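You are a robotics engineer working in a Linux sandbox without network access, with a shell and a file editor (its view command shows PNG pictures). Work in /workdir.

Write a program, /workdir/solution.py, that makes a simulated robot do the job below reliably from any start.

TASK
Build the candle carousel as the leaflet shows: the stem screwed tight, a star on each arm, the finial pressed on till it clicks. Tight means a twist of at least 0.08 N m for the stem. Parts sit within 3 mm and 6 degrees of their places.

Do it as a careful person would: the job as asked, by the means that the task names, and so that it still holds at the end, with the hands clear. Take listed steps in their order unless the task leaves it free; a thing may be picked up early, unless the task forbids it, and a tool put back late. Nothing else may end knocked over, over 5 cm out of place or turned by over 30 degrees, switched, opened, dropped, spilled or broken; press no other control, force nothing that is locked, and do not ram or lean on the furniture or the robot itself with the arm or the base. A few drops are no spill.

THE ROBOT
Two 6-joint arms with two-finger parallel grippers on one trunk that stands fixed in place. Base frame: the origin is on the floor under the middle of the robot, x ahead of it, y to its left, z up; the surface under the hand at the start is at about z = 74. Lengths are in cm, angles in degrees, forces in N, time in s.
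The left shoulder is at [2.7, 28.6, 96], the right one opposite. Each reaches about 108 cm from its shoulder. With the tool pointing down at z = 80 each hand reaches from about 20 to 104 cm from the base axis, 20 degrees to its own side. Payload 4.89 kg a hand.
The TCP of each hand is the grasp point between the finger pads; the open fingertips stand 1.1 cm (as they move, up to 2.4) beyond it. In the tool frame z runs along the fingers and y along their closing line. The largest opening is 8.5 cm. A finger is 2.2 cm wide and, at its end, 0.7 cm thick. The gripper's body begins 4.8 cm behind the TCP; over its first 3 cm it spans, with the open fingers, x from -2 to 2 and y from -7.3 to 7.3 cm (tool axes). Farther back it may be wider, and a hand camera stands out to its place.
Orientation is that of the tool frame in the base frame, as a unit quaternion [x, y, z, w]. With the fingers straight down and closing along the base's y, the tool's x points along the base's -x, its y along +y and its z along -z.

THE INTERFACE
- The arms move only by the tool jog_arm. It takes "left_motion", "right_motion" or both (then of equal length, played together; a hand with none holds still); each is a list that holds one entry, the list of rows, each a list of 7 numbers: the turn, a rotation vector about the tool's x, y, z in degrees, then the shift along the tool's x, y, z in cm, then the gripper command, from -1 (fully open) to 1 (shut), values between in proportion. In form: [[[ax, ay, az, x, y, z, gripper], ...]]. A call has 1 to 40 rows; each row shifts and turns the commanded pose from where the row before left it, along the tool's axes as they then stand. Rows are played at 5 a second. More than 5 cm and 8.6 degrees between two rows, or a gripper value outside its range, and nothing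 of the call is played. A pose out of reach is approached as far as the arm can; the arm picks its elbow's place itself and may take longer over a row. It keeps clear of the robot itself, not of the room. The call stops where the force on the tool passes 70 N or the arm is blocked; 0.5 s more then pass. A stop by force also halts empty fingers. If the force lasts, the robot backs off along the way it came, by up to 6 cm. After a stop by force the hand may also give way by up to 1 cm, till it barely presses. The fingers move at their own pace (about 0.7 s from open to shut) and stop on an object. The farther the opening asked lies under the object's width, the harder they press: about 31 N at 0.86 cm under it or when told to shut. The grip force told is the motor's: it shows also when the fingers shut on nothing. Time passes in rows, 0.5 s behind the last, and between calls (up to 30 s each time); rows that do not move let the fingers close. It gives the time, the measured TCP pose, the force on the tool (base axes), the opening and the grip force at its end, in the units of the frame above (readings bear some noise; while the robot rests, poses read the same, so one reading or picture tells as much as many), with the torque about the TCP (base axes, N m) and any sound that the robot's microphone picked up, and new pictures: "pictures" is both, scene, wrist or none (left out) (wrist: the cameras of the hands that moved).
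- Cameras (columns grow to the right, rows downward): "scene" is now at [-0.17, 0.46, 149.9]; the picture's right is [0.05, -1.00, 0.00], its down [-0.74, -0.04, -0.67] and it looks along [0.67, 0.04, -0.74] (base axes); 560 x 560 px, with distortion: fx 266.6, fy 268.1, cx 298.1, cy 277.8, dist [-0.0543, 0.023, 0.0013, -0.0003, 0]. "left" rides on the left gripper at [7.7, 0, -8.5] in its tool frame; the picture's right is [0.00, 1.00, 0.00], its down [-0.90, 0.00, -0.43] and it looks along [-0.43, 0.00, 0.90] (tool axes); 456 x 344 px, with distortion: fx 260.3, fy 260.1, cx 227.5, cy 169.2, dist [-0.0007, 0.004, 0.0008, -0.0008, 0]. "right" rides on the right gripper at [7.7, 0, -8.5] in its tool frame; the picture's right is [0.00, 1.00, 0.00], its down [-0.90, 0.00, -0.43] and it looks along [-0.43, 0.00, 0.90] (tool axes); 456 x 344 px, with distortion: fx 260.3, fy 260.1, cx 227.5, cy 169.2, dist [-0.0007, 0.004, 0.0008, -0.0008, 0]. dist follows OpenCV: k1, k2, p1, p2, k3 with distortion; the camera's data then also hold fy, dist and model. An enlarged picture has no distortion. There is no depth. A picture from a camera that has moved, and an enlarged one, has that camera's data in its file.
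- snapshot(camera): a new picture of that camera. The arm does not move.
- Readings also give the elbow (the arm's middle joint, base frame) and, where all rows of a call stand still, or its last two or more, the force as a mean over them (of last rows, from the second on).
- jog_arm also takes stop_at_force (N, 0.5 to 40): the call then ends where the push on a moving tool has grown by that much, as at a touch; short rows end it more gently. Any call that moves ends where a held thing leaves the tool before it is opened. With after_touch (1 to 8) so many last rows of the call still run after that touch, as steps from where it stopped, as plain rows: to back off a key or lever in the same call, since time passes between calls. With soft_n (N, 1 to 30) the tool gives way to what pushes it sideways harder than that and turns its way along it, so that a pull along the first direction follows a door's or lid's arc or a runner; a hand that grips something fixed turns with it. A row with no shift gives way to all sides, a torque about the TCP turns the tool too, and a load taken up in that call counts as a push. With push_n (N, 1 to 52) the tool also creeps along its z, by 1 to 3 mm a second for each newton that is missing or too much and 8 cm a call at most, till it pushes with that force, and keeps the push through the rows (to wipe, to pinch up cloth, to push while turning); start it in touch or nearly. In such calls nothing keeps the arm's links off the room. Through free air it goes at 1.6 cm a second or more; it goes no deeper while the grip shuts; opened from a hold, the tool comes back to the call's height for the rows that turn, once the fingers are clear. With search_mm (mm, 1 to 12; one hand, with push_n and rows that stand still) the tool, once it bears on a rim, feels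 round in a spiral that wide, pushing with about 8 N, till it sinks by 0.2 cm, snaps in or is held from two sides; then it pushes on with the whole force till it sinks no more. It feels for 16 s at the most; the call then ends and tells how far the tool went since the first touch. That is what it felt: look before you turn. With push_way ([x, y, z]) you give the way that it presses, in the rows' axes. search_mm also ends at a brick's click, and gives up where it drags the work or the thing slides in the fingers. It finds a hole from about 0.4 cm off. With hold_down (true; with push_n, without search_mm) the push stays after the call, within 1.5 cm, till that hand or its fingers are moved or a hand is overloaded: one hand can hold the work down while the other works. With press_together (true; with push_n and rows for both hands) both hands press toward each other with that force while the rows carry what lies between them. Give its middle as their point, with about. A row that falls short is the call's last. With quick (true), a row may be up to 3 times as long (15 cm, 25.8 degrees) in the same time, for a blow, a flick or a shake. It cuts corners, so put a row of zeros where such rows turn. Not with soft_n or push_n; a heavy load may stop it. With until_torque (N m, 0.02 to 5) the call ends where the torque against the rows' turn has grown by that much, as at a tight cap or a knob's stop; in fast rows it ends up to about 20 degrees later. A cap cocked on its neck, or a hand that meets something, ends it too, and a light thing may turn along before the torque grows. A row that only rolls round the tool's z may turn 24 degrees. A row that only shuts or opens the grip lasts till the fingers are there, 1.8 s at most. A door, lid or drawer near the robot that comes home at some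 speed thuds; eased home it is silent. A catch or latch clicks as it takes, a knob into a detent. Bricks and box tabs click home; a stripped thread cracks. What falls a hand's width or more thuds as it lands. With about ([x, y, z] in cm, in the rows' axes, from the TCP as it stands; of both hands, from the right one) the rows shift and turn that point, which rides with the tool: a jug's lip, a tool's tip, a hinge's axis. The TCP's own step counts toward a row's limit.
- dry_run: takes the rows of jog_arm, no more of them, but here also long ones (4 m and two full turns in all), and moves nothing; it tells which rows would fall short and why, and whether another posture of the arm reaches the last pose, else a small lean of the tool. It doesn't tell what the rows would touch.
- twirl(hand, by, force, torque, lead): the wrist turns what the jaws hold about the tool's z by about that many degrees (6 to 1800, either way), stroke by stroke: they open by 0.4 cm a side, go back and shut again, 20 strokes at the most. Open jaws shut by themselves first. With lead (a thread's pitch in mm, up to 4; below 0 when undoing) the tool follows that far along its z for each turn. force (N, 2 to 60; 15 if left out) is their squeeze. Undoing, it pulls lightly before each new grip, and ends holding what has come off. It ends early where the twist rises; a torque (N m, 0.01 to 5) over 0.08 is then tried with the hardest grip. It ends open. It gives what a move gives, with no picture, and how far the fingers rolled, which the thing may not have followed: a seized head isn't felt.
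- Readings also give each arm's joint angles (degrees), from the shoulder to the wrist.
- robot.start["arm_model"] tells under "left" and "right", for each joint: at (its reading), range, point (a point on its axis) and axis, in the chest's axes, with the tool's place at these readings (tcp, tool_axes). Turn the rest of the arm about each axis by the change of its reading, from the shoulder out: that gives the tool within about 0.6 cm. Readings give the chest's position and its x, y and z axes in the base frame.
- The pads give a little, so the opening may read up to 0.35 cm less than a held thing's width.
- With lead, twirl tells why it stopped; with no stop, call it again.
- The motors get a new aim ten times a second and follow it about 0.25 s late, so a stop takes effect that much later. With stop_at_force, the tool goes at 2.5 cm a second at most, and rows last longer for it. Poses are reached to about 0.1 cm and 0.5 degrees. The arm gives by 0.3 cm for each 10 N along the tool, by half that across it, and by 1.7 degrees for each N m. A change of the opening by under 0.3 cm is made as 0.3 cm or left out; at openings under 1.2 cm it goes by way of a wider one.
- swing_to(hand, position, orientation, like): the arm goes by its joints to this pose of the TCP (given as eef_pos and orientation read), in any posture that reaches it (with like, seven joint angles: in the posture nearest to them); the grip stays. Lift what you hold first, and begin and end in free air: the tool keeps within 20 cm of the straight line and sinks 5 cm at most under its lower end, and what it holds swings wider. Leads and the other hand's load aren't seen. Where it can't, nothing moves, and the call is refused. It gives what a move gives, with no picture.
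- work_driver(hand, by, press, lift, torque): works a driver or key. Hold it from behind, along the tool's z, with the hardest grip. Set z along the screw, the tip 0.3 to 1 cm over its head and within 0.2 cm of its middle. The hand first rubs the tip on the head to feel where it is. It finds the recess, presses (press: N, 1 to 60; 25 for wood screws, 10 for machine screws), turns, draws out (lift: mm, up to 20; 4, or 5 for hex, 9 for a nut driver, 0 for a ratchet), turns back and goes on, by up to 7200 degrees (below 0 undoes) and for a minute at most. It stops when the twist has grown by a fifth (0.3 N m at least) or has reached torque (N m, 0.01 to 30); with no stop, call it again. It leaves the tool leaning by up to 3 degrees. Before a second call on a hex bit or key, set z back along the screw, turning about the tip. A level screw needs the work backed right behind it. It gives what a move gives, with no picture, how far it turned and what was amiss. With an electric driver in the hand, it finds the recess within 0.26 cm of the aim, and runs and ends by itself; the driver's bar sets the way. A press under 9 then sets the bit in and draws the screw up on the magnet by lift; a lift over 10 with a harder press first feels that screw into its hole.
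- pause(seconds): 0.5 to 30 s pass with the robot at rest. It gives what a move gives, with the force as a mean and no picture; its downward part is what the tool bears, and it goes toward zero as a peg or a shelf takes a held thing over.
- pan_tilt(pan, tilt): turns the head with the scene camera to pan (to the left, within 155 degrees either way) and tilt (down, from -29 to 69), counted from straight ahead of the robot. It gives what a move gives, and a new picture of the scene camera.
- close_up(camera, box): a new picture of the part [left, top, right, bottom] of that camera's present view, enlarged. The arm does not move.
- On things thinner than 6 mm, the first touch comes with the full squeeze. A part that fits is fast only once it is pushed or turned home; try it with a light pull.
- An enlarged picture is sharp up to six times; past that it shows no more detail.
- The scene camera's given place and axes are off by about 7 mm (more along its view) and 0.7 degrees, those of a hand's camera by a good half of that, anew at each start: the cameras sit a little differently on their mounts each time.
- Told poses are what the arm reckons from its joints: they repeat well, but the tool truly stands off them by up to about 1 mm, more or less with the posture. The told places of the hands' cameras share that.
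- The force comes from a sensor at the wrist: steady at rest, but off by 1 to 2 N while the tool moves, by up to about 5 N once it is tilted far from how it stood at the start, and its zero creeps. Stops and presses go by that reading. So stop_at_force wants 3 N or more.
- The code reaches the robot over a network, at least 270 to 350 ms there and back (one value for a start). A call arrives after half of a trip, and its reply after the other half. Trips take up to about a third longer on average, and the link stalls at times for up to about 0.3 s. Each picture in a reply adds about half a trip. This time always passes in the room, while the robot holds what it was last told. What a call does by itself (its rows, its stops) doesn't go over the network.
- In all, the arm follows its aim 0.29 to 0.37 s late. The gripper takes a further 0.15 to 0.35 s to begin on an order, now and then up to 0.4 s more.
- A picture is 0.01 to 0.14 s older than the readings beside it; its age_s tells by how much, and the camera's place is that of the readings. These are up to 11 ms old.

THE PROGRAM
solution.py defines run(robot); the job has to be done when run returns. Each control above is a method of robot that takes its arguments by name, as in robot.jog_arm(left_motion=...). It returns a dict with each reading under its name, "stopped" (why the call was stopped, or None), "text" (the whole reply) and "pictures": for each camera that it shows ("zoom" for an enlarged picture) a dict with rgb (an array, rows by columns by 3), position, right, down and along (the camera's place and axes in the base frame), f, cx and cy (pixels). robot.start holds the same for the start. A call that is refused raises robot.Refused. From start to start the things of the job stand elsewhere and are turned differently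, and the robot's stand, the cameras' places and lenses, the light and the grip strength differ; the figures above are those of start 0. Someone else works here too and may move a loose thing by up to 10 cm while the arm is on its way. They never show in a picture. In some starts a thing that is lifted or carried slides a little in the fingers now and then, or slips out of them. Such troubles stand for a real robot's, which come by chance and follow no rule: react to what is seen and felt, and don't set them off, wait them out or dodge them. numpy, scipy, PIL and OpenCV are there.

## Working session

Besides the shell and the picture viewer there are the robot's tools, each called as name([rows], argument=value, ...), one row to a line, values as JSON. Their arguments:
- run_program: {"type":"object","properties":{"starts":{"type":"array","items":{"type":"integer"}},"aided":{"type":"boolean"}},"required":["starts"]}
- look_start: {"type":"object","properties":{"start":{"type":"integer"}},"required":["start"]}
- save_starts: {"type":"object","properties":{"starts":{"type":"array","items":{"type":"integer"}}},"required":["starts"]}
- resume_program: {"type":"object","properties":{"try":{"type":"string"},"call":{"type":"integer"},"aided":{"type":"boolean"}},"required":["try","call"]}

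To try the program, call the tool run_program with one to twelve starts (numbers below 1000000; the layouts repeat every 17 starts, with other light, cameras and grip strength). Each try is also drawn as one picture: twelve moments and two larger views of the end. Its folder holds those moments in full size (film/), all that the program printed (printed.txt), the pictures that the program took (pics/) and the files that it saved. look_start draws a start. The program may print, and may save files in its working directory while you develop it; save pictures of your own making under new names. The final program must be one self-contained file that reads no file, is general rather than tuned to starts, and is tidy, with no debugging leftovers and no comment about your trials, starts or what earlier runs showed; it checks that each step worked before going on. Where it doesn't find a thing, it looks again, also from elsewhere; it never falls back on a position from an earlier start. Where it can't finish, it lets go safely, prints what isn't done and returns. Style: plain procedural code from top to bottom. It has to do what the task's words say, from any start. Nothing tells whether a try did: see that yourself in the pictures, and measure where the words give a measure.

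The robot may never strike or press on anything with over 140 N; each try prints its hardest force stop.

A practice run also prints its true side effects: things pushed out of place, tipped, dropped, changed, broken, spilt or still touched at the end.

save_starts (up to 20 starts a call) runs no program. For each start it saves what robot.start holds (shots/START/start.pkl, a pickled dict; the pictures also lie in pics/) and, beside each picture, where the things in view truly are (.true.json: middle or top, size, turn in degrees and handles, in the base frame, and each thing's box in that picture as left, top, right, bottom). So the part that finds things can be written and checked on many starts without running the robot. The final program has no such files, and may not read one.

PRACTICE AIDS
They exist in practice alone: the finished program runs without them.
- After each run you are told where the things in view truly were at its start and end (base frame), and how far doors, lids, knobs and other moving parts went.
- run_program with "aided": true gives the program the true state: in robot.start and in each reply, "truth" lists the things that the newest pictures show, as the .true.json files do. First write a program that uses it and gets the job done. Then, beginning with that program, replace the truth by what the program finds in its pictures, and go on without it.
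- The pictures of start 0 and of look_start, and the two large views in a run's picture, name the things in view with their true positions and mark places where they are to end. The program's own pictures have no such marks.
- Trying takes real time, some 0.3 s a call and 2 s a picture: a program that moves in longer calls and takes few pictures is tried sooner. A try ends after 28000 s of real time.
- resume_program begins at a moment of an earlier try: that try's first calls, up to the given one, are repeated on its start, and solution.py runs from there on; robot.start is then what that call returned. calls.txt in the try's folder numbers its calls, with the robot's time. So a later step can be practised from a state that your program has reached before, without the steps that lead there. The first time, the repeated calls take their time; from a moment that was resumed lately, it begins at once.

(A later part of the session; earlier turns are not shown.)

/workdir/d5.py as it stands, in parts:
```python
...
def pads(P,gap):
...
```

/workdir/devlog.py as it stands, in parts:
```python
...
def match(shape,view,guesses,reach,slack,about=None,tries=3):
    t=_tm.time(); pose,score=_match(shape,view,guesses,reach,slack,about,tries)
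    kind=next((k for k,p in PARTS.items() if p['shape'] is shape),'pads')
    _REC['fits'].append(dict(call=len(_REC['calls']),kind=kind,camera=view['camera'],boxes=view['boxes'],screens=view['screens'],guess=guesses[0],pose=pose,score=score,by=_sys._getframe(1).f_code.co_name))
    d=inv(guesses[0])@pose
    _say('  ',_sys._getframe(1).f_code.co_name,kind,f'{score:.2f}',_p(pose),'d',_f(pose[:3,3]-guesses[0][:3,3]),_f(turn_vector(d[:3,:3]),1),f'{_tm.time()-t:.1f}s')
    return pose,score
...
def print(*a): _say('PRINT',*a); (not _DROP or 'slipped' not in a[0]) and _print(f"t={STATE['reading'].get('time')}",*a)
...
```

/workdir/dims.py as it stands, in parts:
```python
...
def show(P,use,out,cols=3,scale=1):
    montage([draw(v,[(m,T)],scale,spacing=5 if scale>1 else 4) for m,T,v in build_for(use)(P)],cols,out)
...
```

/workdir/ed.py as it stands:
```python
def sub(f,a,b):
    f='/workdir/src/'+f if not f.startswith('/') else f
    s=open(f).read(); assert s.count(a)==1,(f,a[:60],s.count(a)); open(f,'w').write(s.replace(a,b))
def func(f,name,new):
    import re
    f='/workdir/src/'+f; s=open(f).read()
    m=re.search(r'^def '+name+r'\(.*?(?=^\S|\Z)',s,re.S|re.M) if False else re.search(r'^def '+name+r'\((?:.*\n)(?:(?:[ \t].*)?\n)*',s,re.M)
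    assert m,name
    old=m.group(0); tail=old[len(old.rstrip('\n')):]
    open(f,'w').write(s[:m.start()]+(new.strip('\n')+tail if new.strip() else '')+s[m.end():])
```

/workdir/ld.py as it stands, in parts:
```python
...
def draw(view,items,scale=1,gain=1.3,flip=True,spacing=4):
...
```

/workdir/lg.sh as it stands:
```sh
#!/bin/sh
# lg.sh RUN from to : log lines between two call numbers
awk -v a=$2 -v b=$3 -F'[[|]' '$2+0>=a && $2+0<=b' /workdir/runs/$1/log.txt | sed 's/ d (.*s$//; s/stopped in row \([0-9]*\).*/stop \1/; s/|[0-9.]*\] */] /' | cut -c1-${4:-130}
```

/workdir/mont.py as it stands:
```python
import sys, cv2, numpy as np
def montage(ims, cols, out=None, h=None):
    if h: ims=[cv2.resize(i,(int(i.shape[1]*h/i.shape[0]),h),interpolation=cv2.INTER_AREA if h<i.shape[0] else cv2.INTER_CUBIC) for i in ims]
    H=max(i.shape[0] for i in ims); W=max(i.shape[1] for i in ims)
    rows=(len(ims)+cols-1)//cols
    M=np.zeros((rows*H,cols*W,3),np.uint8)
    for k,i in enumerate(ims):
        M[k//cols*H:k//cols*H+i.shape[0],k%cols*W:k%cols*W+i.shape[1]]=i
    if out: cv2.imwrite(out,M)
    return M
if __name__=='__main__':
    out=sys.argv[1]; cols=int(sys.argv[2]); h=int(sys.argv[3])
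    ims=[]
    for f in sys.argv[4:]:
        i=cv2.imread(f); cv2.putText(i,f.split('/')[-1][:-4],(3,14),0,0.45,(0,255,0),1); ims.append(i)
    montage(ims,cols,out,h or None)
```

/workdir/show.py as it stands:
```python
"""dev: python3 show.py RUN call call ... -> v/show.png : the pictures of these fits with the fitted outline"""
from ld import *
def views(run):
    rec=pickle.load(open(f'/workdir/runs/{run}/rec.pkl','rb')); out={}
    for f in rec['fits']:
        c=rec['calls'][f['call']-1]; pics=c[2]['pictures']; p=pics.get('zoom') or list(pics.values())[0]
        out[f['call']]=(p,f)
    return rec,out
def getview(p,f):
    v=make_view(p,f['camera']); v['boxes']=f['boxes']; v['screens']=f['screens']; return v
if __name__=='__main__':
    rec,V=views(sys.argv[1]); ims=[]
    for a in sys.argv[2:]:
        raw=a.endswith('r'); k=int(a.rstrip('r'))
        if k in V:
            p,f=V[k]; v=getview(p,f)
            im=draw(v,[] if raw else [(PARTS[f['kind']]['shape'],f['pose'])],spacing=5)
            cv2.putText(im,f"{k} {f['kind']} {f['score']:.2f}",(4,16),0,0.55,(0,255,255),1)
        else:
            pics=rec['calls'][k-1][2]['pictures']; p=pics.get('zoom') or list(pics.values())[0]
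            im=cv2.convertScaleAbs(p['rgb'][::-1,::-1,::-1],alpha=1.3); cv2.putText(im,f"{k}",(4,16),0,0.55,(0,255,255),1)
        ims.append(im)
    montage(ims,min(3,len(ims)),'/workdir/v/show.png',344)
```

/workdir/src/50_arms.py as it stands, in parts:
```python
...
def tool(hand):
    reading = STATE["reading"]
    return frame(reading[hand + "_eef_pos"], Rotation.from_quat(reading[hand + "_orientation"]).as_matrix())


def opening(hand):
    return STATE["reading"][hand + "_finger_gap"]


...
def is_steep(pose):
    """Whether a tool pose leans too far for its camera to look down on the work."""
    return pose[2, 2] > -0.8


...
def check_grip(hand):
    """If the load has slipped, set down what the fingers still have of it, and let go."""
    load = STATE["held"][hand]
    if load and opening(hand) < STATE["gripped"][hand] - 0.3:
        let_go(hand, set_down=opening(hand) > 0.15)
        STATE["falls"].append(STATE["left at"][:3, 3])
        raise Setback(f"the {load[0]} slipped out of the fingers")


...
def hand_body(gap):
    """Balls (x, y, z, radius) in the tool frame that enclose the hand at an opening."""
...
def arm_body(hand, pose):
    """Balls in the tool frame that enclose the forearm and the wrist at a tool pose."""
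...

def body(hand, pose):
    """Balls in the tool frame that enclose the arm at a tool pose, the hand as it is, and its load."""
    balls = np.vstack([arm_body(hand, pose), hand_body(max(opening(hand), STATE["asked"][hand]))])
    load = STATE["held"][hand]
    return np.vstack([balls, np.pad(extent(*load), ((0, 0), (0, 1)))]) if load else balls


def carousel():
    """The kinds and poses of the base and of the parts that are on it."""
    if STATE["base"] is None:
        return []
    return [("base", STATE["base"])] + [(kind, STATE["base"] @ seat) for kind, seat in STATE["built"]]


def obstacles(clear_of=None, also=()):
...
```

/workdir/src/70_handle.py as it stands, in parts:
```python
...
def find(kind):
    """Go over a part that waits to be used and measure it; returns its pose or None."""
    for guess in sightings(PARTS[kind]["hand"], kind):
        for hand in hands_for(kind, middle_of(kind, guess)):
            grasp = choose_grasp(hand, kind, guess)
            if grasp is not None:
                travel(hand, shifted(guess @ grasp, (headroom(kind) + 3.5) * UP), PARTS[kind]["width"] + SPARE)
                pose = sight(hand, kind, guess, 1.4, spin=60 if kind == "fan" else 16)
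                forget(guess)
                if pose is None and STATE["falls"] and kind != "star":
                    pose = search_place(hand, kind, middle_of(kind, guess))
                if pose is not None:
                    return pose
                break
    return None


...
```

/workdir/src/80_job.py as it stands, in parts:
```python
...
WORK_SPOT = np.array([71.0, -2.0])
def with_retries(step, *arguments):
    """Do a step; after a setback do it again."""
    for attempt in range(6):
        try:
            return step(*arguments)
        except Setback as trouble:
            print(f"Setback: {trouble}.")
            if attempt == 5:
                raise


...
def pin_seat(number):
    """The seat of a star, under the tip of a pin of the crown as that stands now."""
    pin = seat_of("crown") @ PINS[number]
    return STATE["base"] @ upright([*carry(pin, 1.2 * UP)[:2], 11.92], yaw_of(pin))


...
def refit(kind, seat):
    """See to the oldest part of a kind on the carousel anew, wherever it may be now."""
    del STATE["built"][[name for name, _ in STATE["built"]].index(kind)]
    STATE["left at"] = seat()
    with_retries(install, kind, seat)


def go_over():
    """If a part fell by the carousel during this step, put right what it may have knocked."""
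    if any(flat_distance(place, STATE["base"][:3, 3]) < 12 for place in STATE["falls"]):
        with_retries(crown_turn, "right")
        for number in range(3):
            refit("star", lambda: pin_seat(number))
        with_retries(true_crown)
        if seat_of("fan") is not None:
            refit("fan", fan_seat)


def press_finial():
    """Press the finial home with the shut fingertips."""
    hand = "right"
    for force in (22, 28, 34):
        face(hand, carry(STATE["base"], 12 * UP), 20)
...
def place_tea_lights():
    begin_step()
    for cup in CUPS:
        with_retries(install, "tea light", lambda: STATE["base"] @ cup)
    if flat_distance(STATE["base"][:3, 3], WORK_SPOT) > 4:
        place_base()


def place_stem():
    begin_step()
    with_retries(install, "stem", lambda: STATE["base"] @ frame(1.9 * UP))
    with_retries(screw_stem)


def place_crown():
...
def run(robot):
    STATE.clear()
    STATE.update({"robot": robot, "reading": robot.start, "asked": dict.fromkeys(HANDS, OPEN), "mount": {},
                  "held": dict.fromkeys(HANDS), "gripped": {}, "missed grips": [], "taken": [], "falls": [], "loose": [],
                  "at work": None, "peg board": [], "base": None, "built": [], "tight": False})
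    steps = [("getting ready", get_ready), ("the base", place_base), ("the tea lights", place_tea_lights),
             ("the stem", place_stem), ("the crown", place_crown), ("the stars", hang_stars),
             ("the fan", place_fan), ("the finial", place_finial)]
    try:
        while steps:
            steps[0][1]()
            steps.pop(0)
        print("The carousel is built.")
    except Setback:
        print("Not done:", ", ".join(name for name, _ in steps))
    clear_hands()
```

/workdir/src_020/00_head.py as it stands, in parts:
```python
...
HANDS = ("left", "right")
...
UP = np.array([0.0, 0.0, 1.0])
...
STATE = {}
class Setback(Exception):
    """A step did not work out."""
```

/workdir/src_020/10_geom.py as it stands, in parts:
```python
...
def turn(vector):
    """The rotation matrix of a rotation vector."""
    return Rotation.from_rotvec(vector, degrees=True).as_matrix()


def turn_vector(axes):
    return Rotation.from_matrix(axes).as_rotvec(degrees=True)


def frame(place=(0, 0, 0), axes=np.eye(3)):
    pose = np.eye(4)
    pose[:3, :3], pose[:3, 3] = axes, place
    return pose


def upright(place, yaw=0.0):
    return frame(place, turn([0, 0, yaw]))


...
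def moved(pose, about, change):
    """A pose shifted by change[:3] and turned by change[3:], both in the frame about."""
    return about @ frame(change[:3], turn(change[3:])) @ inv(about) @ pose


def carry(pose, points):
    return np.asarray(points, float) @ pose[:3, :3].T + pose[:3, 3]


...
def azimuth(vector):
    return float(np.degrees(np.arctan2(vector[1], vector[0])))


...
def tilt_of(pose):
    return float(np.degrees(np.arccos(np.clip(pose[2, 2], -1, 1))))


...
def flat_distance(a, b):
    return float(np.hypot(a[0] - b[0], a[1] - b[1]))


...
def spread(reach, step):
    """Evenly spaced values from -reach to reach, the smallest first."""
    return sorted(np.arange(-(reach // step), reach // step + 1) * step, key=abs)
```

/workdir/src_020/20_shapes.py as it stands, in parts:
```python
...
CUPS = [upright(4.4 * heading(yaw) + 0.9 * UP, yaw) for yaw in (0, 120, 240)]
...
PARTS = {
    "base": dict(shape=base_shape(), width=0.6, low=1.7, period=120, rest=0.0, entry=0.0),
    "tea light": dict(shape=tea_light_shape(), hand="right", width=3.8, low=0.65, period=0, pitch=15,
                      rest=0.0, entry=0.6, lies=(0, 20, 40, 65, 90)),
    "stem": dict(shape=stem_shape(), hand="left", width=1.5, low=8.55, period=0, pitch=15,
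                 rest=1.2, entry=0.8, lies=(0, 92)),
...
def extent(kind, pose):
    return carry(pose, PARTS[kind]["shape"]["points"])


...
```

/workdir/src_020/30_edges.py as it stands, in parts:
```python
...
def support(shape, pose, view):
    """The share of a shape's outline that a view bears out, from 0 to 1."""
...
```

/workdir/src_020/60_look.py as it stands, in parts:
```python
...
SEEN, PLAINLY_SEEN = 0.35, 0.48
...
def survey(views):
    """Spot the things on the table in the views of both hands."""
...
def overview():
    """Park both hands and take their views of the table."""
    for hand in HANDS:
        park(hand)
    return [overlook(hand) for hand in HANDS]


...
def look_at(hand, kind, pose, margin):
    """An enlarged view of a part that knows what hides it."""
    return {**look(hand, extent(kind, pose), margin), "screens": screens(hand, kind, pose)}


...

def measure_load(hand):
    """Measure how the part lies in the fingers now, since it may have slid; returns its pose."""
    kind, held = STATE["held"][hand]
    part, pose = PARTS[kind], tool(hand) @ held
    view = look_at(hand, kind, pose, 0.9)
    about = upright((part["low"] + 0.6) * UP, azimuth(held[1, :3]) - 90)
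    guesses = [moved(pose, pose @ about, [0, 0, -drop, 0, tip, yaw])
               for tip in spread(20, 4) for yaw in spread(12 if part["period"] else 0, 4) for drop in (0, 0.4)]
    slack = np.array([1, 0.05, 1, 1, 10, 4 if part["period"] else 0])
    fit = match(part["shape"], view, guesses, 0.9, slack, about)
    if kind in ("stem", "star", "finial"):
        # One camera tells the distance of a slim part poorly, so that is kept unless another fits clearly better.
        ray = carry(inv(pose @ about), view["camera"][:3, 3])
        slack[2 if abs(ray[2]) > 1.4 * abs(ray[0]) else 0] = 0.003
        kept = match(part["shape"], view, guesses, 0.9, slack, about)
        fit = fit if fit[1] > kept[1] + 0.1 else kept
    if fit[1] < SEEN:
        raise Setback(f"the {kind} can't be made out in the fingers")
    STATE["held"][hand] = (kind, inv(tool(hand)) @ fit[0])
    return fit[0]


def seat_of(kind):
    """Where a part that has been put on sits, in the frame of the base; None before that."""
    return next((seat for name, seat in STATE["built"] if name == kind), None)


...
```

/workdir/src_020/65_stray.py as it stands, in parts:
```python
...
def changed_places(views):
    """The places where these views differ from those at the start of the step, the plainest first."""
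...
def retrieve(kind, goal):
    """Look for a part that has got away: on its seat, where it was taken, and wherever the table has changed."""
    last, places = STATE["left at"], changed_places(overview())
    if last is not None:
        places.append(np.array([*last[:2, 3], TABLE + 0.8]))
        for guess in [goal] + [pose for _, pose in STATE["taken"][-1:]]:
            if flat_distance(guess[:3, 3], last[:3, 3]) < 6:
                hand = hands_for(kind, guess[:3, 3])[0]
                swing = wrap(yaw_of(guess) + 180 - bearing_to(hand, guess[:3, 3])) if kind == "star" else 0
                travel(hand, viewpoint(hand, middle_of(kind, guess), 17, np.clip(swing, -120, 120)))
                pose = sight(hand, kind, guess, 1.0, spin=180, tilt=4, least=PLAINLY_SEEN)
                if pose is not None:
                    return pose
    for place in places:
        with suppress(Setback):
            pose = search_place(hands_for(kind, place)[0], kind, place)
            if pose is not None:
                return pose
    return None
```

View /workdir/v/show.png

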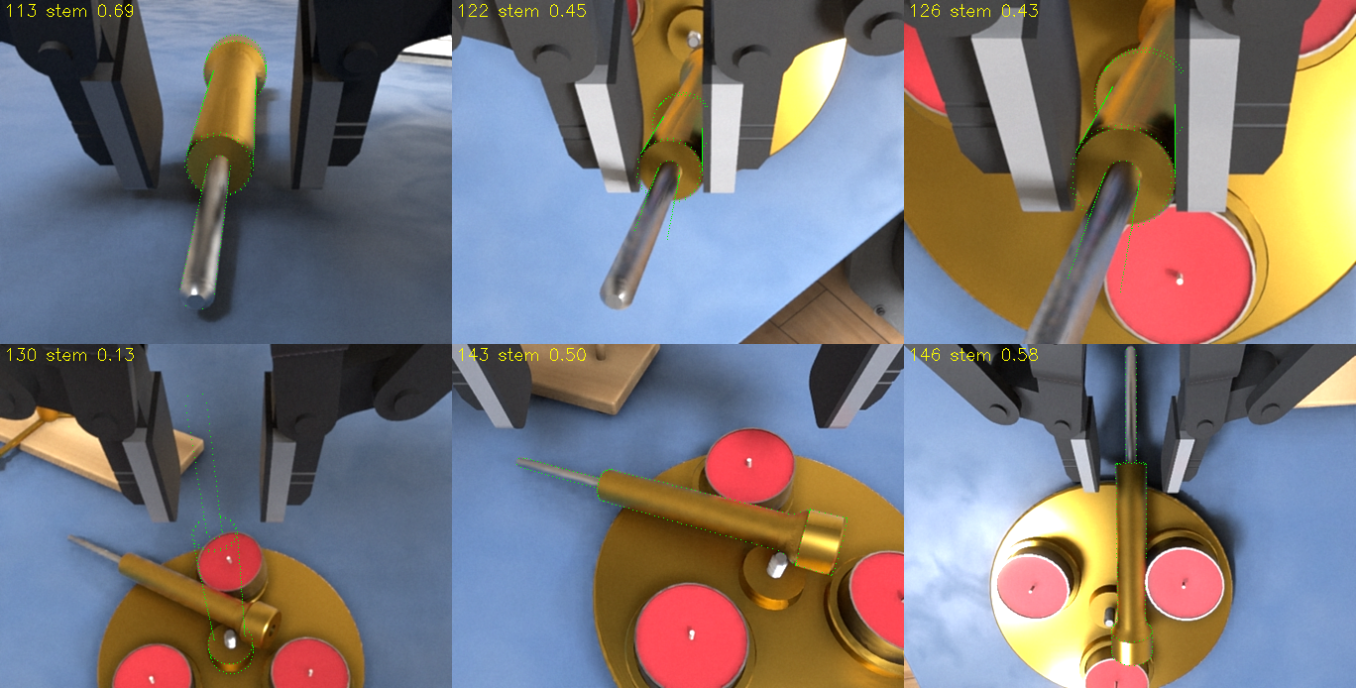

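```bash
cd /workdir && cat > t_ml.py <<'E'
from show import *
run=sys.argv[1]; rec,V=views(run); ims=[]
for k in map(int,sys.argv[2:]):
    p,f=V[k]; v=getview(p,f); T=f['boxes'][0][0]; kind=f['kind']; part=PARTS[kind]
    pose=f['guess']; held=inv(T)@pose
    about = upright((part["low"] + 0.6) * UP, azimuth(held[1, :3]) - 90)
    ray=carry(inv(pose@about),v['camera'][:3,3]); print('ray',ray, 'held y',held[1,:3])
    res=[]
    for tip in spread(40,4):
      for drop in (-0.5,0,0.5,1):
        g=moved(pose, pose @ about, [0, 0, -drop, 0, tip, 0])
        q,s=match(part['shape'],v,[g],0.9,np.array([1,0.05,1,1,10,0]),about,tries=1)
        d=inv(pose@about)@q@about
        res.append((s,tip,drop,d[:3,3],turn_vector(d[:3,:3]),q))
    res.sort(key=first,reverse=True)
    for r in res[:6]: print(k,round(r[0],2),r[1:5])
    ims.append(draw(v,[(part['shape'],res[0][5])]))
montage(ims,3,'v/show.png',344)
E
python3 t_ml.py 021_start6 122 126; ./lg.sh 021_start6 25 96 140 | grep "tea\|jog"; ./lg.sh 021_start15 25 130 140 | grep "is_seated\|jog\|PRINT\|load"
```

```text
ray [ 4.82 -0.79 12.64] held y [ 0.06 -1.    0.  ]
122 0.48 (np.int64(20), 0, array([-0.57,  0.09, -0.34]), array([ 0.58, 22.34, -0.1 ]))
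122 0.48 (np.int64(24), 0.5, array([-0.75,  0.09, -0.93]), array([ 0.75, 24.18, -0.16]))
122 0.47 (np.int64(16), 0.5, array([-0.67,  0.09, -0.7 ]), array([ 0.66, 19.2 , -0.09]))
122 0.47 (np.int64(20), 1, array([-0.67,  0.1 , -0.72]), array([ 0.51, 19.36, -0.09]))
122 0.47 (np.int64(16), 1, array([-0.66,  0.1 , -0.67]), array([ 0.58, 19.25, -0.08]))
122 0.46 (np.int64(8), 0.5, array([-0.33,  0.1 , -0.25]), array([ 0.55, 11.54, -0.04]))
ray [ 2.51 -0.75 13.74] held y [ 0.06 -1.   -0.01]
126 0.59 (np.int64(8), 0.5, array([-0.27,  0.01, -0.56]), array([ 1.1 ,  8.7 , -0.08]))
126 0.59 (np.int64(8), 0, array([-0.22,  0.01, -0.22]), array([ 1.09,  8.65, -0.08]))
126 0.48 (np.int64(8), -0.5, array([-0.23,  0.  , -0.17]), array([ 0.01, 11.06, -0.  ]))
126 0.47 (np.int64(12), -0.5, array([-0.21, -0.  , -0.05]), array([ 0.06, 10.71, -0.01]))
126 0.46 (np.int64(8), 1, array([-0.3 , -0.01, -0.8 ]), array([ 0.09,  7.79, -0.01]))
126 0.45 (np.int64(4), 0.5, array([-0.13, -0.  , -0.5 ]), array([ 0.1 ,  3.23, -0.  ]))
[29] survey sta(95.1 -42.6) sta(94.4 -35.6) sta(93.7 -28.6) bas(71.2 -2.0) tea(84.0 -24.8) tea(76.8 -24.4) tea(81.6 -18.0) fan(85.6 31.2) st
[29] choose_grasp tea light att (3 -15 -1 -3) lean 15
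[31] sight tea light 0.76 (84.06 -24.64 74.06) yaw -0.0 tilt 0.1
[31] is_seated tea light False d (8.60 -24.59 -0.82) tilt 0.1 dyaw -24.5
[31] choose_grasp tea light att (3 -15 -1 -3) lean 15
[34] sight tea light 0.79 (84.06 -24.66 74.05) yaw 0.0 tilt 0.2
[39] measure_load tea light 0.68 (75.39 -0.02 78.97) yaw 24.4 tilt 0.2
[45] jog_arm r (75.23 -0.22 78.02) F (-1.1 0.1 -0.2) gap 3.8 stop 12
[46] measure_load tea light 0.72 (75.50 -0.07 74.98) yaw 24.7 tilt 0.3
[46] is_seated tea light True d (0.03 -0.02 0.10) tilt 0.3 dyaw 0.2
[49] sight tea light 0.79 (75.49 -0.09 74.94) yaw 24.6 tilt 0.1
[49] is_seated tea light True d (0.03 -0.04 0.06) tilt 0.1 dyaw 0.0
[49] choose_grasp tea light att (8 -9 -12 -52) lean 15
[51] sight tea light 0.74 (77.05 -24.59 74.03) yaw -0.0 tilt 0.1
[51] is_seated tea light False d (9.17 -25.26 -0.85) tilt 0.1 dyaw -144.6
[51] choose_grasp tea light att (-1 -7 13 60) lean 15
[54] sight tea light 0.77 (77.04 -24.50 74.05) yaw -0.0 tilt 0.2
[61] measure_load tea light 0.70 (67.90 0.59 78.98) yaw -65.3 tilt 0.2
[63] jog_arm r (67.61 0.71 78.02) F (-0.9 0.9 -1.2) gap 3.8 stop 12
[64] measure_load tea light 0.71 (67.94 0.72 74.97) yaw -65.3 tilt 0.5
[64] is_seated tea light True d (0.06 0.03 0.09) tilt 0.5 dyaw 0.1
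[67] sight tea light 0.78 (67.91 0.72 74.95) yaw 144.6 tilt 0.2
[67] is_seated tea light True d (0.03 0.03 0.07) tilt 0.2 dyaw -0.0
[67] choose_grasp tea light att (7 -15 2 7) lean 15
[69] sight tea light 0.76 (81.89 -18.12 74.05) yaw -0.0 tilt 0.1
[69] is_seated tea light False d (10.85 -11.88 -0.83) tilt 0.1 dyaw 95.4
[69] choose_grasp tea light att (7 -15 2 8) lean 15
[72] sight tea light 0.78 (81.88 -18.12 74.07) yaw -0.0 tilt 0.2
[77] measure_load tea light 0.65 (70.91 -6.24 78.98) yaw 39.6 tilt 0.7
[79] jog_arm r (70.88 -6.43 78.03) F (-1.2 0.6 0.1) gap 3.8 stop 10
[80] measure_load tea light 0.67 (71.04 -6.20 74.97) yaw 39.6 tilt 0.2
[80] is_seated tea light True d (0.04 0.05 0.09) tilt 0.2 dyaw 0.1
[83] sight tea light 0.77 (71.03 -6.23 74.97) yaw -95.5 tilt 0.6
[83] is_seated tea light True d (0.03 0.02 0.09) tilt 0.6 dyaw 0.0
[45] is_seated tea light False d (4.44 -27.38 -0.84) tilt 0.1 dyaw -17.7
[54] PRINT Setback: the tea light slipped out of the fingers.
[65] is_seated tea light False d (3.95 -24.66 -0.81) tilt 0.4 dyaw -37.7
[73] measure_load tea light 0.73 (75.62 -0.61 79.02) yaw 17.5 tilt 0.6
[79] jog_arm r (75.32 -0.66 77.97) F (0.3 -0.2 1.6) gap 3.76 stop 11
[80] measure_load tea light 0.77 (75.65 -0.58 74.88) yaw 17.6 tilt 0.1
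[80] is_seated tea light True d (0.06 -0.02 0.03) tilt 0.1 dyaw -0.1
[83] is_seated tea light True d (0.03 -0.01 0.04) tilt 0.2 dyaw -0.0
[85] is_seated tea light False d (4.42 -34.74 -0.83) tilt 0.0 dyaw -137.7
[95] measure_load tea light 0.74 (68.01 0.93 79.03) yaw -12.1 tilt 0.3
[99] jog_arm r (67.86 1.10 77.94) F (-0.1 -0.5 1.6) gap 3.76 stop 12
[100] measure_load tea light 0.75 (68.15 1.03 74.97) yaw -12.1 tilt 0.2
[100] is_seated tea light True d (0.01 -0.03 0.13) tilt 0.2 dyaw 0.1
[103] is_seated tea light True d (-0.01 -0.04 0.08) tilt 0.1 dyaw -0.0
[105] is_seated tea light False d (5.97 -13.92 -0.82) tilt 0.1 dyaw 102.3
[113] measure_load tea light 0.68 (70.44 -6.24 78.90) yaw 47.5 tilt 0.3
[115] jog_arm r (70.30 -6.37 78.01) F (0.1 0.0 1.1) gap 3.76 stop 12
[116] measure_load tea light 0.72 (70.50 -6.16 74.93) yaw 48.0 tilt 0.2
[116] is_seated tea light True d (0.02 0.01 0.08) tilt 0.2 dyaw 0.3
[119] is_seated tea light True d (0.01 -0.02 0.09) tilt 0.3 dyaw 0.0
[126] is_seated stem False d (10.56 10.64 -0.65) tilt 0.1 dyaw -17.7
```

View /workdir/v/show.png

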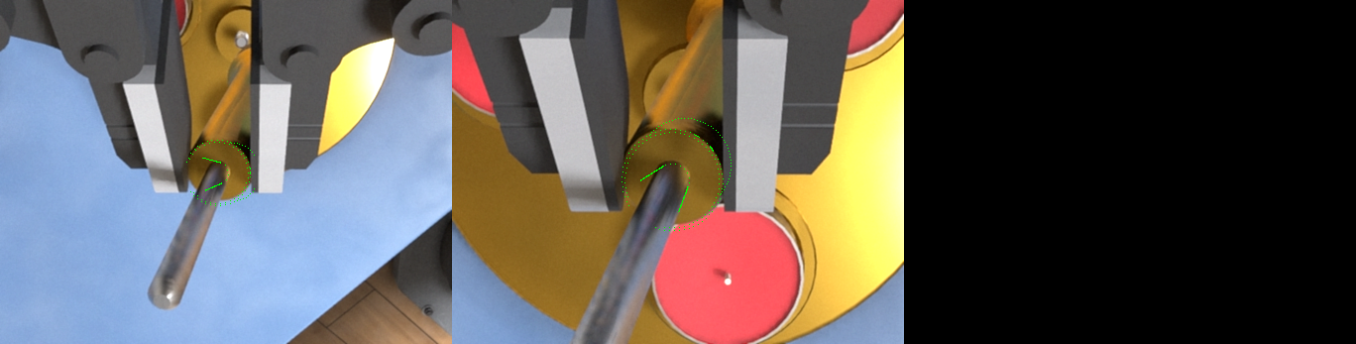

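```bash
cd /workdir && cat > t_ml.py <<'E'
from show import *
run=sys.argv[1]; rec,V=views(run); ims=[]
for k in map(int,sys.argv[2:]):
    p,f=V[k]; v=getview(p,f); T=f['boxes'][0][0]; kind=f['kind']; part=PARTS[kind]
    pose=f['guess']; held=inv(T)@pose
    about = upright((part["low"] + 0.6) * UP, azimuth(held[1, :3]) - 90)
    ray=carry(inv(pose@about),v['camera'][:3,3]); print('ray',ray, 'held y',held[1,:3])
    res=[]
    for tip in spread(24,4):
      for side in spread(6,2):
        g=moved(pose, pose @ about, [0, 0, 0, side, tip, 0])
        q,s=match(part['shape'],v,[g],0.9,np.array([1,0.05,1,2,10,0]),about,tries=1)
        d=inv(pose@about)@q@about
        res.append((support(part['shape'],q,{**v,'searched':True}),s,tip,side,d[:3,3],turn_vector(d[:3,:3]),q))
    res.sort(key=first,reverse=True)
    for r in res[:5]: print(k,np.round(r[:4],2),r[4:6])
    ims.append(draw(v,[(part['shape'],res[0][6])])); ims.append(draw(v,[(part['shape'],pose)]))
montage(ims,3,'v/show.png',344)
E
python3 t_ml.py 021_start6 122 126; grep -h "measure_load stem" runs/0{17,18,19,20,21}_*/log.txt | awk '{print $4}' | sort -n | tr '\n' ' ' | cut -c1-600
```

```text
ray [ 4.82 -0.79 12.64] held y [ 0.06 -1.    0.  ]
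122 [ 0.55  0.64  4.   -2.  ] (array([-0.09, -0.05, -0.11]), array([-5.76,  1.12,  0.18]))
122 [ 0.55  0.65  4.   -6.  ] (array([-0.09, -0.05, -0.1 ]), array([-5.79,  1.07,  0.15]))
122 [ 0.55  0.65  8.   -2.  ] (array([-0.07, -0.06, -0.05]), array([-5.8 ,  1.09,  0.39]))
122 [ 0.55  0.65  4.   -4.  ] (array([-0.08, -0.05, -0.1 ]), array([-5.79,  1.08,  0.16]))
122 [ 0.55  0.64 -4.   -6.  ] (array([-0.07, -0.06, -0.07]), array([-5.85,  0.95, -0.25]))
ray [ 2.51 -0.75 13.74] held y [ 0.06 -1.   -0.01]
126 [ 0.5   0.54 -8.   -4.  ] (array([ 0.23, -0.14,  0.35]), array([ -6.32, -10.15,  -0.09]))
126 [  0.5    0.53 -12.    -6.  ] (array([ 0.22, -0.14,  0.26]), array([ -6.33, -10.24,  -0.13]))
126 [  0.49   0.53 -16.    -6.  ] (array([ 0.22, -0.14,  0.26]), array([ -6.31, -10.26,  -0.35]))
126 [ 0.46  0.49 -8.   -6.  ] (array([ 0.15, -0.11,  0.12]), array([-4.95, -7.22,  0.03]))
126 [ 0.46  0.49 -4.   -4.  ] (array([ 0.15, -0.11,  0.17]), array([-4.95, -7.19,  0.08]))
0.43 0.44 0.45 0.46 0.56 0.59 0.60 0.60 0.60 0.61 0.61 0.62 0.62 0.62 0.62 0.62 0.62 0.62 0.62 0.62 0.62 0.63 0.63 0.63 0.63 0.63 0.63 0.63 0.63 0.63 0.64 0.64 0.64 0.64 0.64 0.64 0.64 0.64 0.64 0.64 0.64 0.64 0.64 0.64 0.64 0.64 0.64 0.64 0.65 0.65 0.65 0.65 0.65 0.65 0.65 0.65 0.65 0.65 0.65 0.65 0.65 0.65 0.66 0.66 0.66 0.66 0.66 0.66 0.66 0.66 0.66 0.66 0.66 0.66 0.66 0.66 0.66 0.66 0.66 0.66 0.66 0.66 0.67 0.67 0.67 0.67 0.67 0.67 0.67 0.67 0.67 0.67 0.67 0.67 0.67 0.67 0.67 0.67 0.67 0.67 0.67 0.67 0.67 0.68 0.68 0.68 0.68 0.68 0.68 0.68 0.68 0.68 0.68 0.68 0.68 0.68 0.68 0.68 0.68 0.68 
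```

View /workdir/v/show.png

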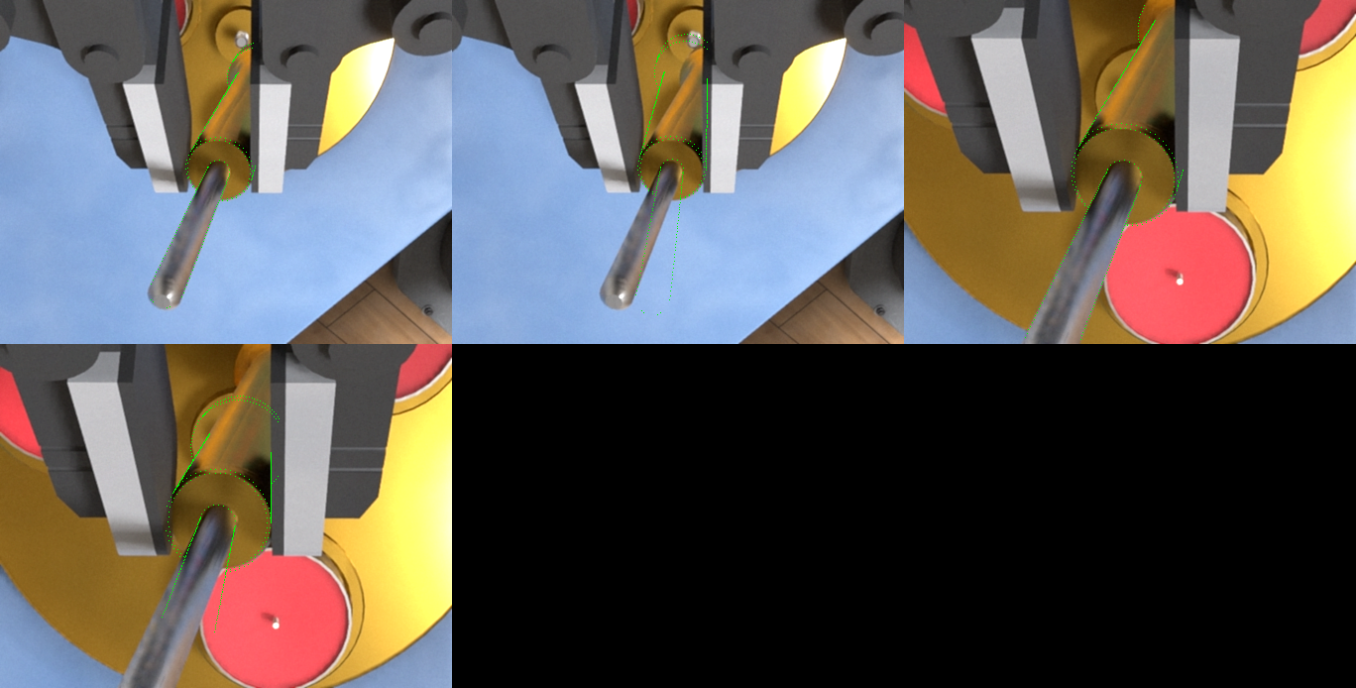

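```bash
cd /workdir && cat > t_cl.py <<'E'
from ld import *
for run,grip,ks in (('021_start6',168,(169,170,171)),('021_start6',147,(148,149)),('021_start1',211,(212,213)),('021_start1',270,(271,272))):
    rec=pickle.load(open(f'/workdir/runs/{run}/rec.pkl','rb'))
    f=[f for f in rec['fits'] if f['call']<grip and f['kind']=='stem'][-1]
    c,a,r=rec['calls'][grip-1]; h='left' if 'left_motion' in a else 'right'; STATE['reading']=r
    held=inv(tool(h))@f['pose']; print(run,grip,'stem',f['pose'][:3,3],f['pose'][:3,2])
    for k in ks:
        STATE['reading']=[r for c,a,r in rec['calls'][:k-1] if 'left_eef_pos' in r][-1]; T=tool(h)
        c,a,r=rec['calls'][k-1]
        for i,row in enumerate(a[h+'_motion'][0]):
            T=T@frame(row[3:6],turn(row[:3])); S=T@held
            if i%5==4 or i==len(a[h+'_motion'][0])-1: print('  ',k,i+1,'tcp',T[:3,3],'foot',S[:3,3],'low %.1f tilt %.0f'%(extent('stem',S)[:,2].min(),tilt_of(S)))
        print('  end',r[h+'_eef_pos'],r[h+'_wrist_force'],r[h+'_torque'],(r['stopped'] or '')[:30])
E
python3 t_cl.py
```

```text
021_start6 168 stem [72.49 -4.45 76.6 ] [ 0.06  0.99 -0.11]
   169 5 tcp [73.21  6.48 80.01] foot [72.49 -4.45 79.2 ] low 77.4 tilt 96
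   169 6 tcp [73.21  6.48 80.01] foot [72.49 -4.45 79.2 ] low 77.4 tilt 96
  end [73.16, 6.38, 79.99] [1.8, -0.9, -1.3] [0.13, 0.26, -0.2] 
   170 5 tcp [72.78  5.95 80.49] foot [71.04 -4.8  79.11] low 77.8 tilt 93
   170 10 tcp [72.31  5.41 81.49] foot [69.34 -4.94 79.33] low 78.2 tilt 89
   170 15 tcp [71.84  4.87 81.49] foot [67.74 -4.86 78.47] low 77.4 tilt 84
   170 20 tcp [71.37  4.33 81.99] foot [66.27 -4.57 78.08] low 77.0 tilt 79
   170 25 tcp [70.9   3.79 82.49] foot [64.97 -4.09 77.67] low 76.6 tilt 74
   170 30 tcp [70.43  3.25 83.49] foot [63.85 -3.44 77.79] low 76.8 tilt 68
   170 35 tcp [69.96  2.71 83.99] foot [62.94 -2.64 77.45] low 76.5 tilt 63
   170 40 tcp [69.49  2.17 83.99] foot [62.26 -1.72 76.7 ] low 75.8 tilt 58
  end [69.9, 2.72, 84.93] [3.5, 12.6, 14.5] [0.09, -0.22, 0.28] 
   171 5 tcp [69.43  2.17 85.42] foot [62.4  -0.3  77.36] low 76.5 tilt 53
   171 10 tcp [68.96  1.62 85.91] foot [62.15  0.73 77.35] low 76.5 tilt 49
   171 15 tcp [68.49  1.08 86.4 ] foot [62.11  1.77 77.49] low 76.7 tilt 46
   171 20 tcp [68.03  0.53 86.39] foot [62.29  2.77 77.31] low 76.6 tilt 44
   171 25 tcp [67.88  0.42 89.57] foot [62.29  2.96 80.46] low 79.7 tilt 44
  end [68.53, 1.06, 85.0] [1.4, -0.1, 0.2] [0.02, 0.23, -0.01] stopped in row 12 (left hand):
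021_start6 147 stem [72.39 -3.76 76.79] [ 0.15  0.98 -0.14]
   148 5 tcp [74.05  6.99 79.74] foot [72.39 -3.76 79.39] low 77.3 tilt 98
   148 6 tcp [74.05  6.99 79.74] foot [72.39 -3.76 79.39] low 77.3 tilt 98
  end [74.0, 6.97, 79.74] [1.6, -1.0, -1.0] [0.19, 0.22, -0.18] 
   149 5 tcp [73.67  6.45 80.24] foot [71.   -4.05 79.26] low 77.7 tilt 95
   149 10 tcp [73.27  5.8  80.74] foot [69.43 -4.22 78.95] low 77.9 tilt 90
   149 15 tcp [72.86  5.16 81.24] foot [67.97 -4.19 78.58] low 77.5 tilt 85
   149 20 tcp [72.45  4.51 81.74] foot [66.66 -3.98 78.17] low 77.1 tilt 80
   149 25 tcp [72.04  3.86 82.24] foot [65.52 -3.6  77.74] low 76.7 tilt 75
   149 30 tcp [71.63  3.21 83.24] foot [64.58 -3.07 77.85] low 76.9 tilt 69
   149 35 tcp [71.22  2.56 83.74] foot [63.84 -2.42 77.49] low 76.6 tilt 64
   149 40 tcp [70.82  1.92 84.24] foot [63.32 -1.68 77.22] low 76.3 tilt 59
  end [71.59, 3.08, 83.24] [0.9, -0.4, -0.2] [0.02, 0.17, -0.06] stopped in row 32 (left hand):
021_start1 211 stem [81.8   8.49 74.87] [-0.8  -0.59  0.08]
   212 4 tcp [73.27  2.22 79.45] foot [81.8   8.49 76.57] low 75.5 tilt 85
  end [73.27, 2.24, 79.46] [0.6, 3.7, -0.8] [-0.52, 0.09, -0.15] 
   213 5 tcp [72.8   1.89 80.46] foot [81.73  7.26 77.05] low 76.0 tilt 82
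   213 10 tcp [72.2   1.46 80.96] foot [81.51  5.6  76.9 ] low 75.9 tilt 79
   213 15 tcp [71.61  1.02 81.46] foot [81.11  3.86 76.77] low 75.8 tilt 75
   213 20 tcp [71.02  0.59 81.96] foot [80.53  2.05 76.7 ] low 75.7 tilt 72
   213 25 tcp [70.42  0.16 83.96] foot [79.77  0.2  78.22] low 77.2 tilt 69
   213 30 tcp [69.83 -0.28 84.96] foot [78.84 -1.67 78.86] low 77.9 tilt 67
   213 35 tcp [69.24 -0.71 85.46] foot [77.73 -3.52 79.12] low 78.2 tilt 65
   213 40 tcp [68.88 -0.97 86.21] foot [77.   -4.61 79.8 ] low 78.8 tilt 65
  end [69.07, -0.9, 85.54] [-0.8, 1.3, 0.5] [-0.21, -0.11, -0.03] stopped in row 37 (left hand):
021_start1 270 stem [76.34 24.54 74.98] [-0.93 -0.35 -0.04]
   271 4 tcp [66.7  20.88 78.42] foot [76.34 24.54 76.68] low 75.5 tilt 92
  end [66.69, 20.89, 78.48] [-0.6, 1.9, -2.0] [-0.31, -0.05, -0.06] 
   272 5 tcp [67.09 16.91 78.98] foot [77.1  19.19 76.95] low 75.9 tilt 91
   272 10 tcp [67.59 11.95 79.48] foot [77.77 12.43 77.14] low 76.0 tilt 89
   272 15 tcp [68.08  6.98 79.98] foot [78.12  5.66 77.35] low 76.3 tilt 87
   272 20 tcp [68.58  2.01 81.98] foot [78.16 -1.06 79.11] low 78.0 tilt 86
   272 25 tcp [68.88 -0.97 84.8 ] foot [78.04 -5.04 81.81] low 80.7 tilt 85
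   272 27 tcp [68.88 -0.97 86.21] foot [78.04 -5.04 83.22] low 82.1 tilt 85
  end [68.86, -0.98, 82.95] [-1.2, 1.2, 0.1] [-0.2, -0.19, -0.02] stopped in row 24 (left hand):
```

```bash
cd /workdir && python3 - <<'E'
import glob,re
for f in sorted(glob.glob('runs/0*/log.txt')):
    if int(f[5:8])<15: continue
    L=open(f).read().split('\n'); lean=None
    for l in L:
        m=re.search(r'choose_grasp stem att (\(.*\)) lean (-?\d+)',l)
        if m: lean=(m.group(1),int(m.group(2))); n=0
        if lean and abs(lean[1])>=25 and ('measure_load stem' in l or 'stem slipped' in l or 'does not sit' in l) and n<1:
            n+=1; print(f[5:-8],lean,re.sub(r'\(\S+ \S+ \S+\) yaw \S+ ','',l)[:100])
E
```

```text
018_start1 ('(-26 2 22 -85)', 70) [190|398.7]    measure_load stem 0.73 tilt 13.8 d (2.42 -1.04 0.34) (0.9 -13.8 0.1) 0.3s
018_start12 ('(-21 14 35 -67)', 55) [176|379.7]    measure_load stem 0.73 tilt 10.2 d (1.90 -0.89 0.19) (0.5 -10.3 0.1) 0.6s
018_start3 ('(-22 8 37 -76)', 55) [218|458.9]    measure_load stem 0.71 tilt 14.8 d (2.90 -0.82 0.33) (1.4 -14.8 0.3) 0.4s
021_start1 ('(-29 -14 28 62)', -55) [215|441.0] PRINT Setback: the stem slipped out of the fingers.
021_start1 ('(-11 -15 9 30)', -75) [274|597.9] PRINT Setback: the stem slipped out of the fingers.
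021_start1 ('(-27 -24 10 22)', -55) [295|640.6] PRINT Setback: the stem slipped out of the fingers.
021_start13 ('(-22 2 37 -87)', 55) [154|320.8]    measure_load stem 0.71 tilt 9.9 d (1.85 -0.77 0.17) (0.5 -10.0 0.0) 0.5s
021_start15 ('(7 -20 10 24)', -70) [161|324.3]    measure_load stem 0.67 tilt 3.8 d (0.41 -0.44 -0.02) (0.2 3.7 0.0) 0.5s
021_start16 ('(-28 -11 27 -112)', 55) [147|296.4]    measure_load stem 0.70 tilt 2.0 d (0.06 -0.06 -0.07) (0.7 1.6 0.0) 0.3s
021_start6 ('(8 -31 22 33)', -55) [122|266.3]    measure_load stem 0.46 tilt 11.4 d (-1.33 1.70 -0.00) (0.2 -11.6 -0.1) 0.3s
021_start6 ('(-4 4 -43 83)', 55) [151|339.8] PRINT Setback: the stem slipped out of the fingers.
021_start6 ('(-5 -2 -41 93)', 55) [173|402.3] PRINT Setback: the stem slipped out of the fingers.
021_start6 ('(-5 -0 -42 90)', 55) [191|450.8] PRINT Setback: the stem slipped out of the fingers.
```

```bash
cd /workdir && python3 - <<'E'
from ed import *
func('50_arms.py','body','''
def body(hand, pose):
    """Balls in the tool frame that enclose the arm at a tool pose, the hand as it is, and its load."""
    balls = np.vstack([arm_body(hand, pose), hand_body(max(opening(hand), STATE["asked"][hand]))])
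    if STATE["held"][hand] is None:
        return balls
    kind, held = STATE["held"][hand]
    points = extent(kind, held)
    if kind == "stem":
        # Held aslant, its heavy foot sags between the pads.
        levers = norm(carry(pose, points)[:, :2] - carry(pose @ held, 9 * UP)[:2], axis=1)
        points = np.vstack([points, points - 0.5 * np.outer(np.maximum(levers - 1.5, 0), pose[2, :3])])
    return np.vstack([balls, np.pad(points, ((0, 0), (0, 1)))])
''')
sub('50_arms.py','''        STATE["falls"].append(STATE["left at"][:3, 3])
''','')
func('60_look.py','measure_load','''
def measure_load(hand):
    """Measure how the part lies in the fingers now, since it may have slid; returns its pose."""
    kind, held = STATE["held"][hand]
    part, pose = PARTS[kind], tool(hand) @ held
    askew = kind == "stem" and is_steep(inv(held))
    view = {**look_at(hand, kind, pose, 0.9), "searched": askew}
    about = upright((part["low"] + 0.6) * UP, azimuth(held[1, :3]) - 90)
    turns = product(spread(6 if askew else 0, 2), spread(32 if askew else 20, 4), spread(12 if part["period"] else 0, 4))
    guesses = [moved(pose, pose @ about, [0, 0, -drop, *angles]) for angles in turns for drop in (0, 0.4)]
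    slack = np.array([1, 0.05, 1, 2 if askew else 1, 10, 4 if part["period"] else 0])
    fit = match(part["shape"], view, guesses, 0.9, slack, about)
    if kind in ("stem", "star", "finial"):
        # One camera tells the distance of a slim part poorly, so that is kept unless another fits clearly better.
        ray = carry(inv(pose @ about), view["camera"][:3, 3])
        slack[2 if abs(ray[2]) > 1.4 * abs(ray[0]) else 0] = 0.003
        kept = match(part["shape"], view, guesses, 0.9, slack, about)
        fit = fit if fit[1] > kept[1] + 0.1 else kept
    if fit[1] < SEEN:
        raise Setback(f"the {kind} can't be made out in the fingers")
    STATE["held"][hand] = (kind, inv(tool(hand)) @ fit[0])
    return fit[0]
''')
sub('65_stray.py','''    last, places = STATE["left at"], changed_places(overview())
''','''    views = overview()
    last, places = STATE["left at"], changed_places(views)
    survey(views)
    STATE["loose"] = [thing for thing in STATE["loose"] if thing[0] != kind or kind in ("tea light", "star")]
''')
sub('70_handle.py','if pose is None and STATE["falls"] and kind != "star":','if pose is None and STATE["mishaps"] and kind != "star":')
sub('60_look.py','"falls": []','"mishaps": []')
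sub('80_job.py','"falls": []','"mishaps": []')
sub('80_job.py','''            print(f"Setback: {trouble}.")
''','''            print(f"Setback: {trouble}.")
            STATE["mishaps"] += [tool(hand)[:3, 3] for hand in HANDS]
''')
func('80_job.py','go_over','''
def go_over():
    """If something went wrong near the carousel during this step, put right what may have been knocked."""
    nearest = min((flat_distance(place, STATE["base"][:3, 3]) for place in STATE["mishaps"]), default=np.inf)
    if seat_of("crown") is None and nearest < 23:
        for cup in CUPS:
            refit("tea light", lambda: STATE["base"] @ cup)
    elif nearest < 12:
        with_retries(crown_turn, "right")
        for number in range(3):
            refit("star", lambda: pin_seat(number))
        with_retries(true_crown)
        if seat_of("fan") is not None:
            refit("fan", fan_seat)
''')
sub('80_job.py','''    if flat_distance(STATE["base"][:3, 3], WORK_SPOT) > 4:''','''    go_over()
    if flat_distance(STATE["base"][:3, 3], WORK_SPOT) > 4:''')
sub('80_job.py','''    with_retries(screw_stem)
''','''    with_retries(screw_stem)
    go_over()
''')
E
cat > t_ml.py <<'E'
from show import *
for run in sys.argv[1:]:
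    rec,V=views(run)
    for k,(p,f) in V.items():
        if f['by']!='measure_load' or f['kind']!='stem': continue
        T=f['boxes'][0][0]; held=inv(T)@f['guess']
        if not is_steep(inv(held)): continue
        v=getview(p,f); look_at=lambda *a:v; tool=lambda h:T
        _m=match; sc=[]
        def match(*a):
            r=_m(*a); sc.append(round(r[1],2)); return r
        STATE['held']={'left':('stem',held)}
        try: q=measure_load('left')
        except Setback: q=f['guess']
        match=_m
        about = upright(9.15 * UP, azimuth(held[1, :3]) - 90)
        g=lambda q:(lambda d:(d[:3,3],turn_vector(d[:3,:3])))(inv(f['guess']@about)@q@about)
        print(run,k,'old %.2f'%f['score'],*g(f['pose']),'new',sc,*g(q))
E
python3 t_ml.py 021_start6 021_start13 021_start15 021_start16 018_start1 018_start12 018_start3
```

```text
Traceback (most recent call last):
  File "/workdir/t_ml.py", line 13, in <module>
    try: q=measure_load('left')
           ~~~~~~~~~~~~^^^^^^^^
  File "<string>", line 1000, in measure_load
  File "<string>", line 586, in tool
KeyError: 'reading'
```

```bash
cd /workdir && sed -i 's/v=getview(p,f); look_at=lambda \*a:v; tool=lambda h:T/import ld; v=getview(p,f); ld.look_at=lambda *a:v; ld.tool=lambda h:T/; s/        def match(\*a):/        def m2(*a):/; s/        STATE\[.held.\]=/        ld.match=m2; STATE["held"]=/; s/        match=_m/        ld.match=_m/' t_ml.py && python3 t_ml.py 021_start6 021_start13 021_start15 021_start16 018_start1 018_start12 018_start3
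```

```text
021_start6 122 old 0.45 [-0.36  0.1  -0.32] [ 0.57 11.41 -0.06] new [0.55, 0.54] [-0.05 -0.06  0.01] [-5.77  1.17 -0.06]
021_start6 126 old 0.43 [ 0.01 -0.   -0.  ] [ 0.09 -0.59  0.  ] new [0.43, 0.43] [ 0.11 -0.09  0.01] [-4.49 -6.38  0.07]
021_start13 154 old 0.68 [-0.   -0.    0.01] [  0.68 -12.54   0.07] new [0.63, 0.61] [-0.01 -0.    0.07] [  0.69 -12.16   0.07]
021_start13 162 old 0.67 [ 0.   -0.    0.06] [ 0.12 -0.2   0.  ] new [0.61, 0.6] [ 0.   -0.    0.06] [ 0.13 -0.2   0.  ]
021_start15 161 old 0.67 [ 0.03 -0.01  0.  ] [ 0.28 -3.65  0.01] new [0.58, 0.58] [ 0.04 -0.01  0.  ] [ 0.29 -3.61  0.01]
021_start15 169 old 0.63 [-0.   -0.   -0.01] [ 0.07  0.2  -0.  ] new [0.57, 0.56] [-0.   -0.   -0.01] [0.07 0.2  0.  ]
021_start16 147 old 0.68 [ 0.01 -0.08 -0.09] [0.23 0.23 0.01] new [0.62, 0.6] [ 0.   -0.08 -0.07] [ 0.25 -0.8   0.  ]
021_start16 155 old 0.66 [ 0.03 -0.    0.03] [ 0.01 -0.5  -0.  ] new [0.6, 0.59] [ 0.01 -0.    0.05] [ 0.01 -0.46 -0.  ]
018_start1 190 old 0.71 [ 0.01  0.04 -0.04] [  1.01 -16.97   0.18] new [0.66, 0.63] [ 0.    0.05 -0.01] [  0.99 -16.75   0.14]
018_start1 198 old 0.70 [ 0.   -0.    0.01] [ 0.04 -1.42  0.  ] new [0.63, 0.62] [0.03 0.   0.05] [-0.02 -0.94  0.  ]
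018_start12 176 old 0.71 [-0.01 -0.03  0.03] [  0.64 -12.98   0.07] new [0.65, 0.64] [-0.07 -0.03  0.07] [  0.6  -12.96   0.04]
018_start12 183 old 0.64 [ 0.   -0.01  0.  ] [ 0.23 -0.7   0.  ] new [0.61, 0.6] [ 0.03 -0.    0.04] [ 0.16 -0.17 -0.01]
018_start3 218 old 0.68 [-0.    0.03  0.01] [  1.58 -18.19   0.22] new [0.62, 0.61] [-0.02  0.04  0.06] [  1.61 -17.86  -0.09]
018_start3 226 old 0.63 [ 0.03  0.   -0.03] [-0.3  -0.64  0.01] new [0.62, 0.59] [0.03 0.01 0.02] [-0.31 -0.33  0.01]
```

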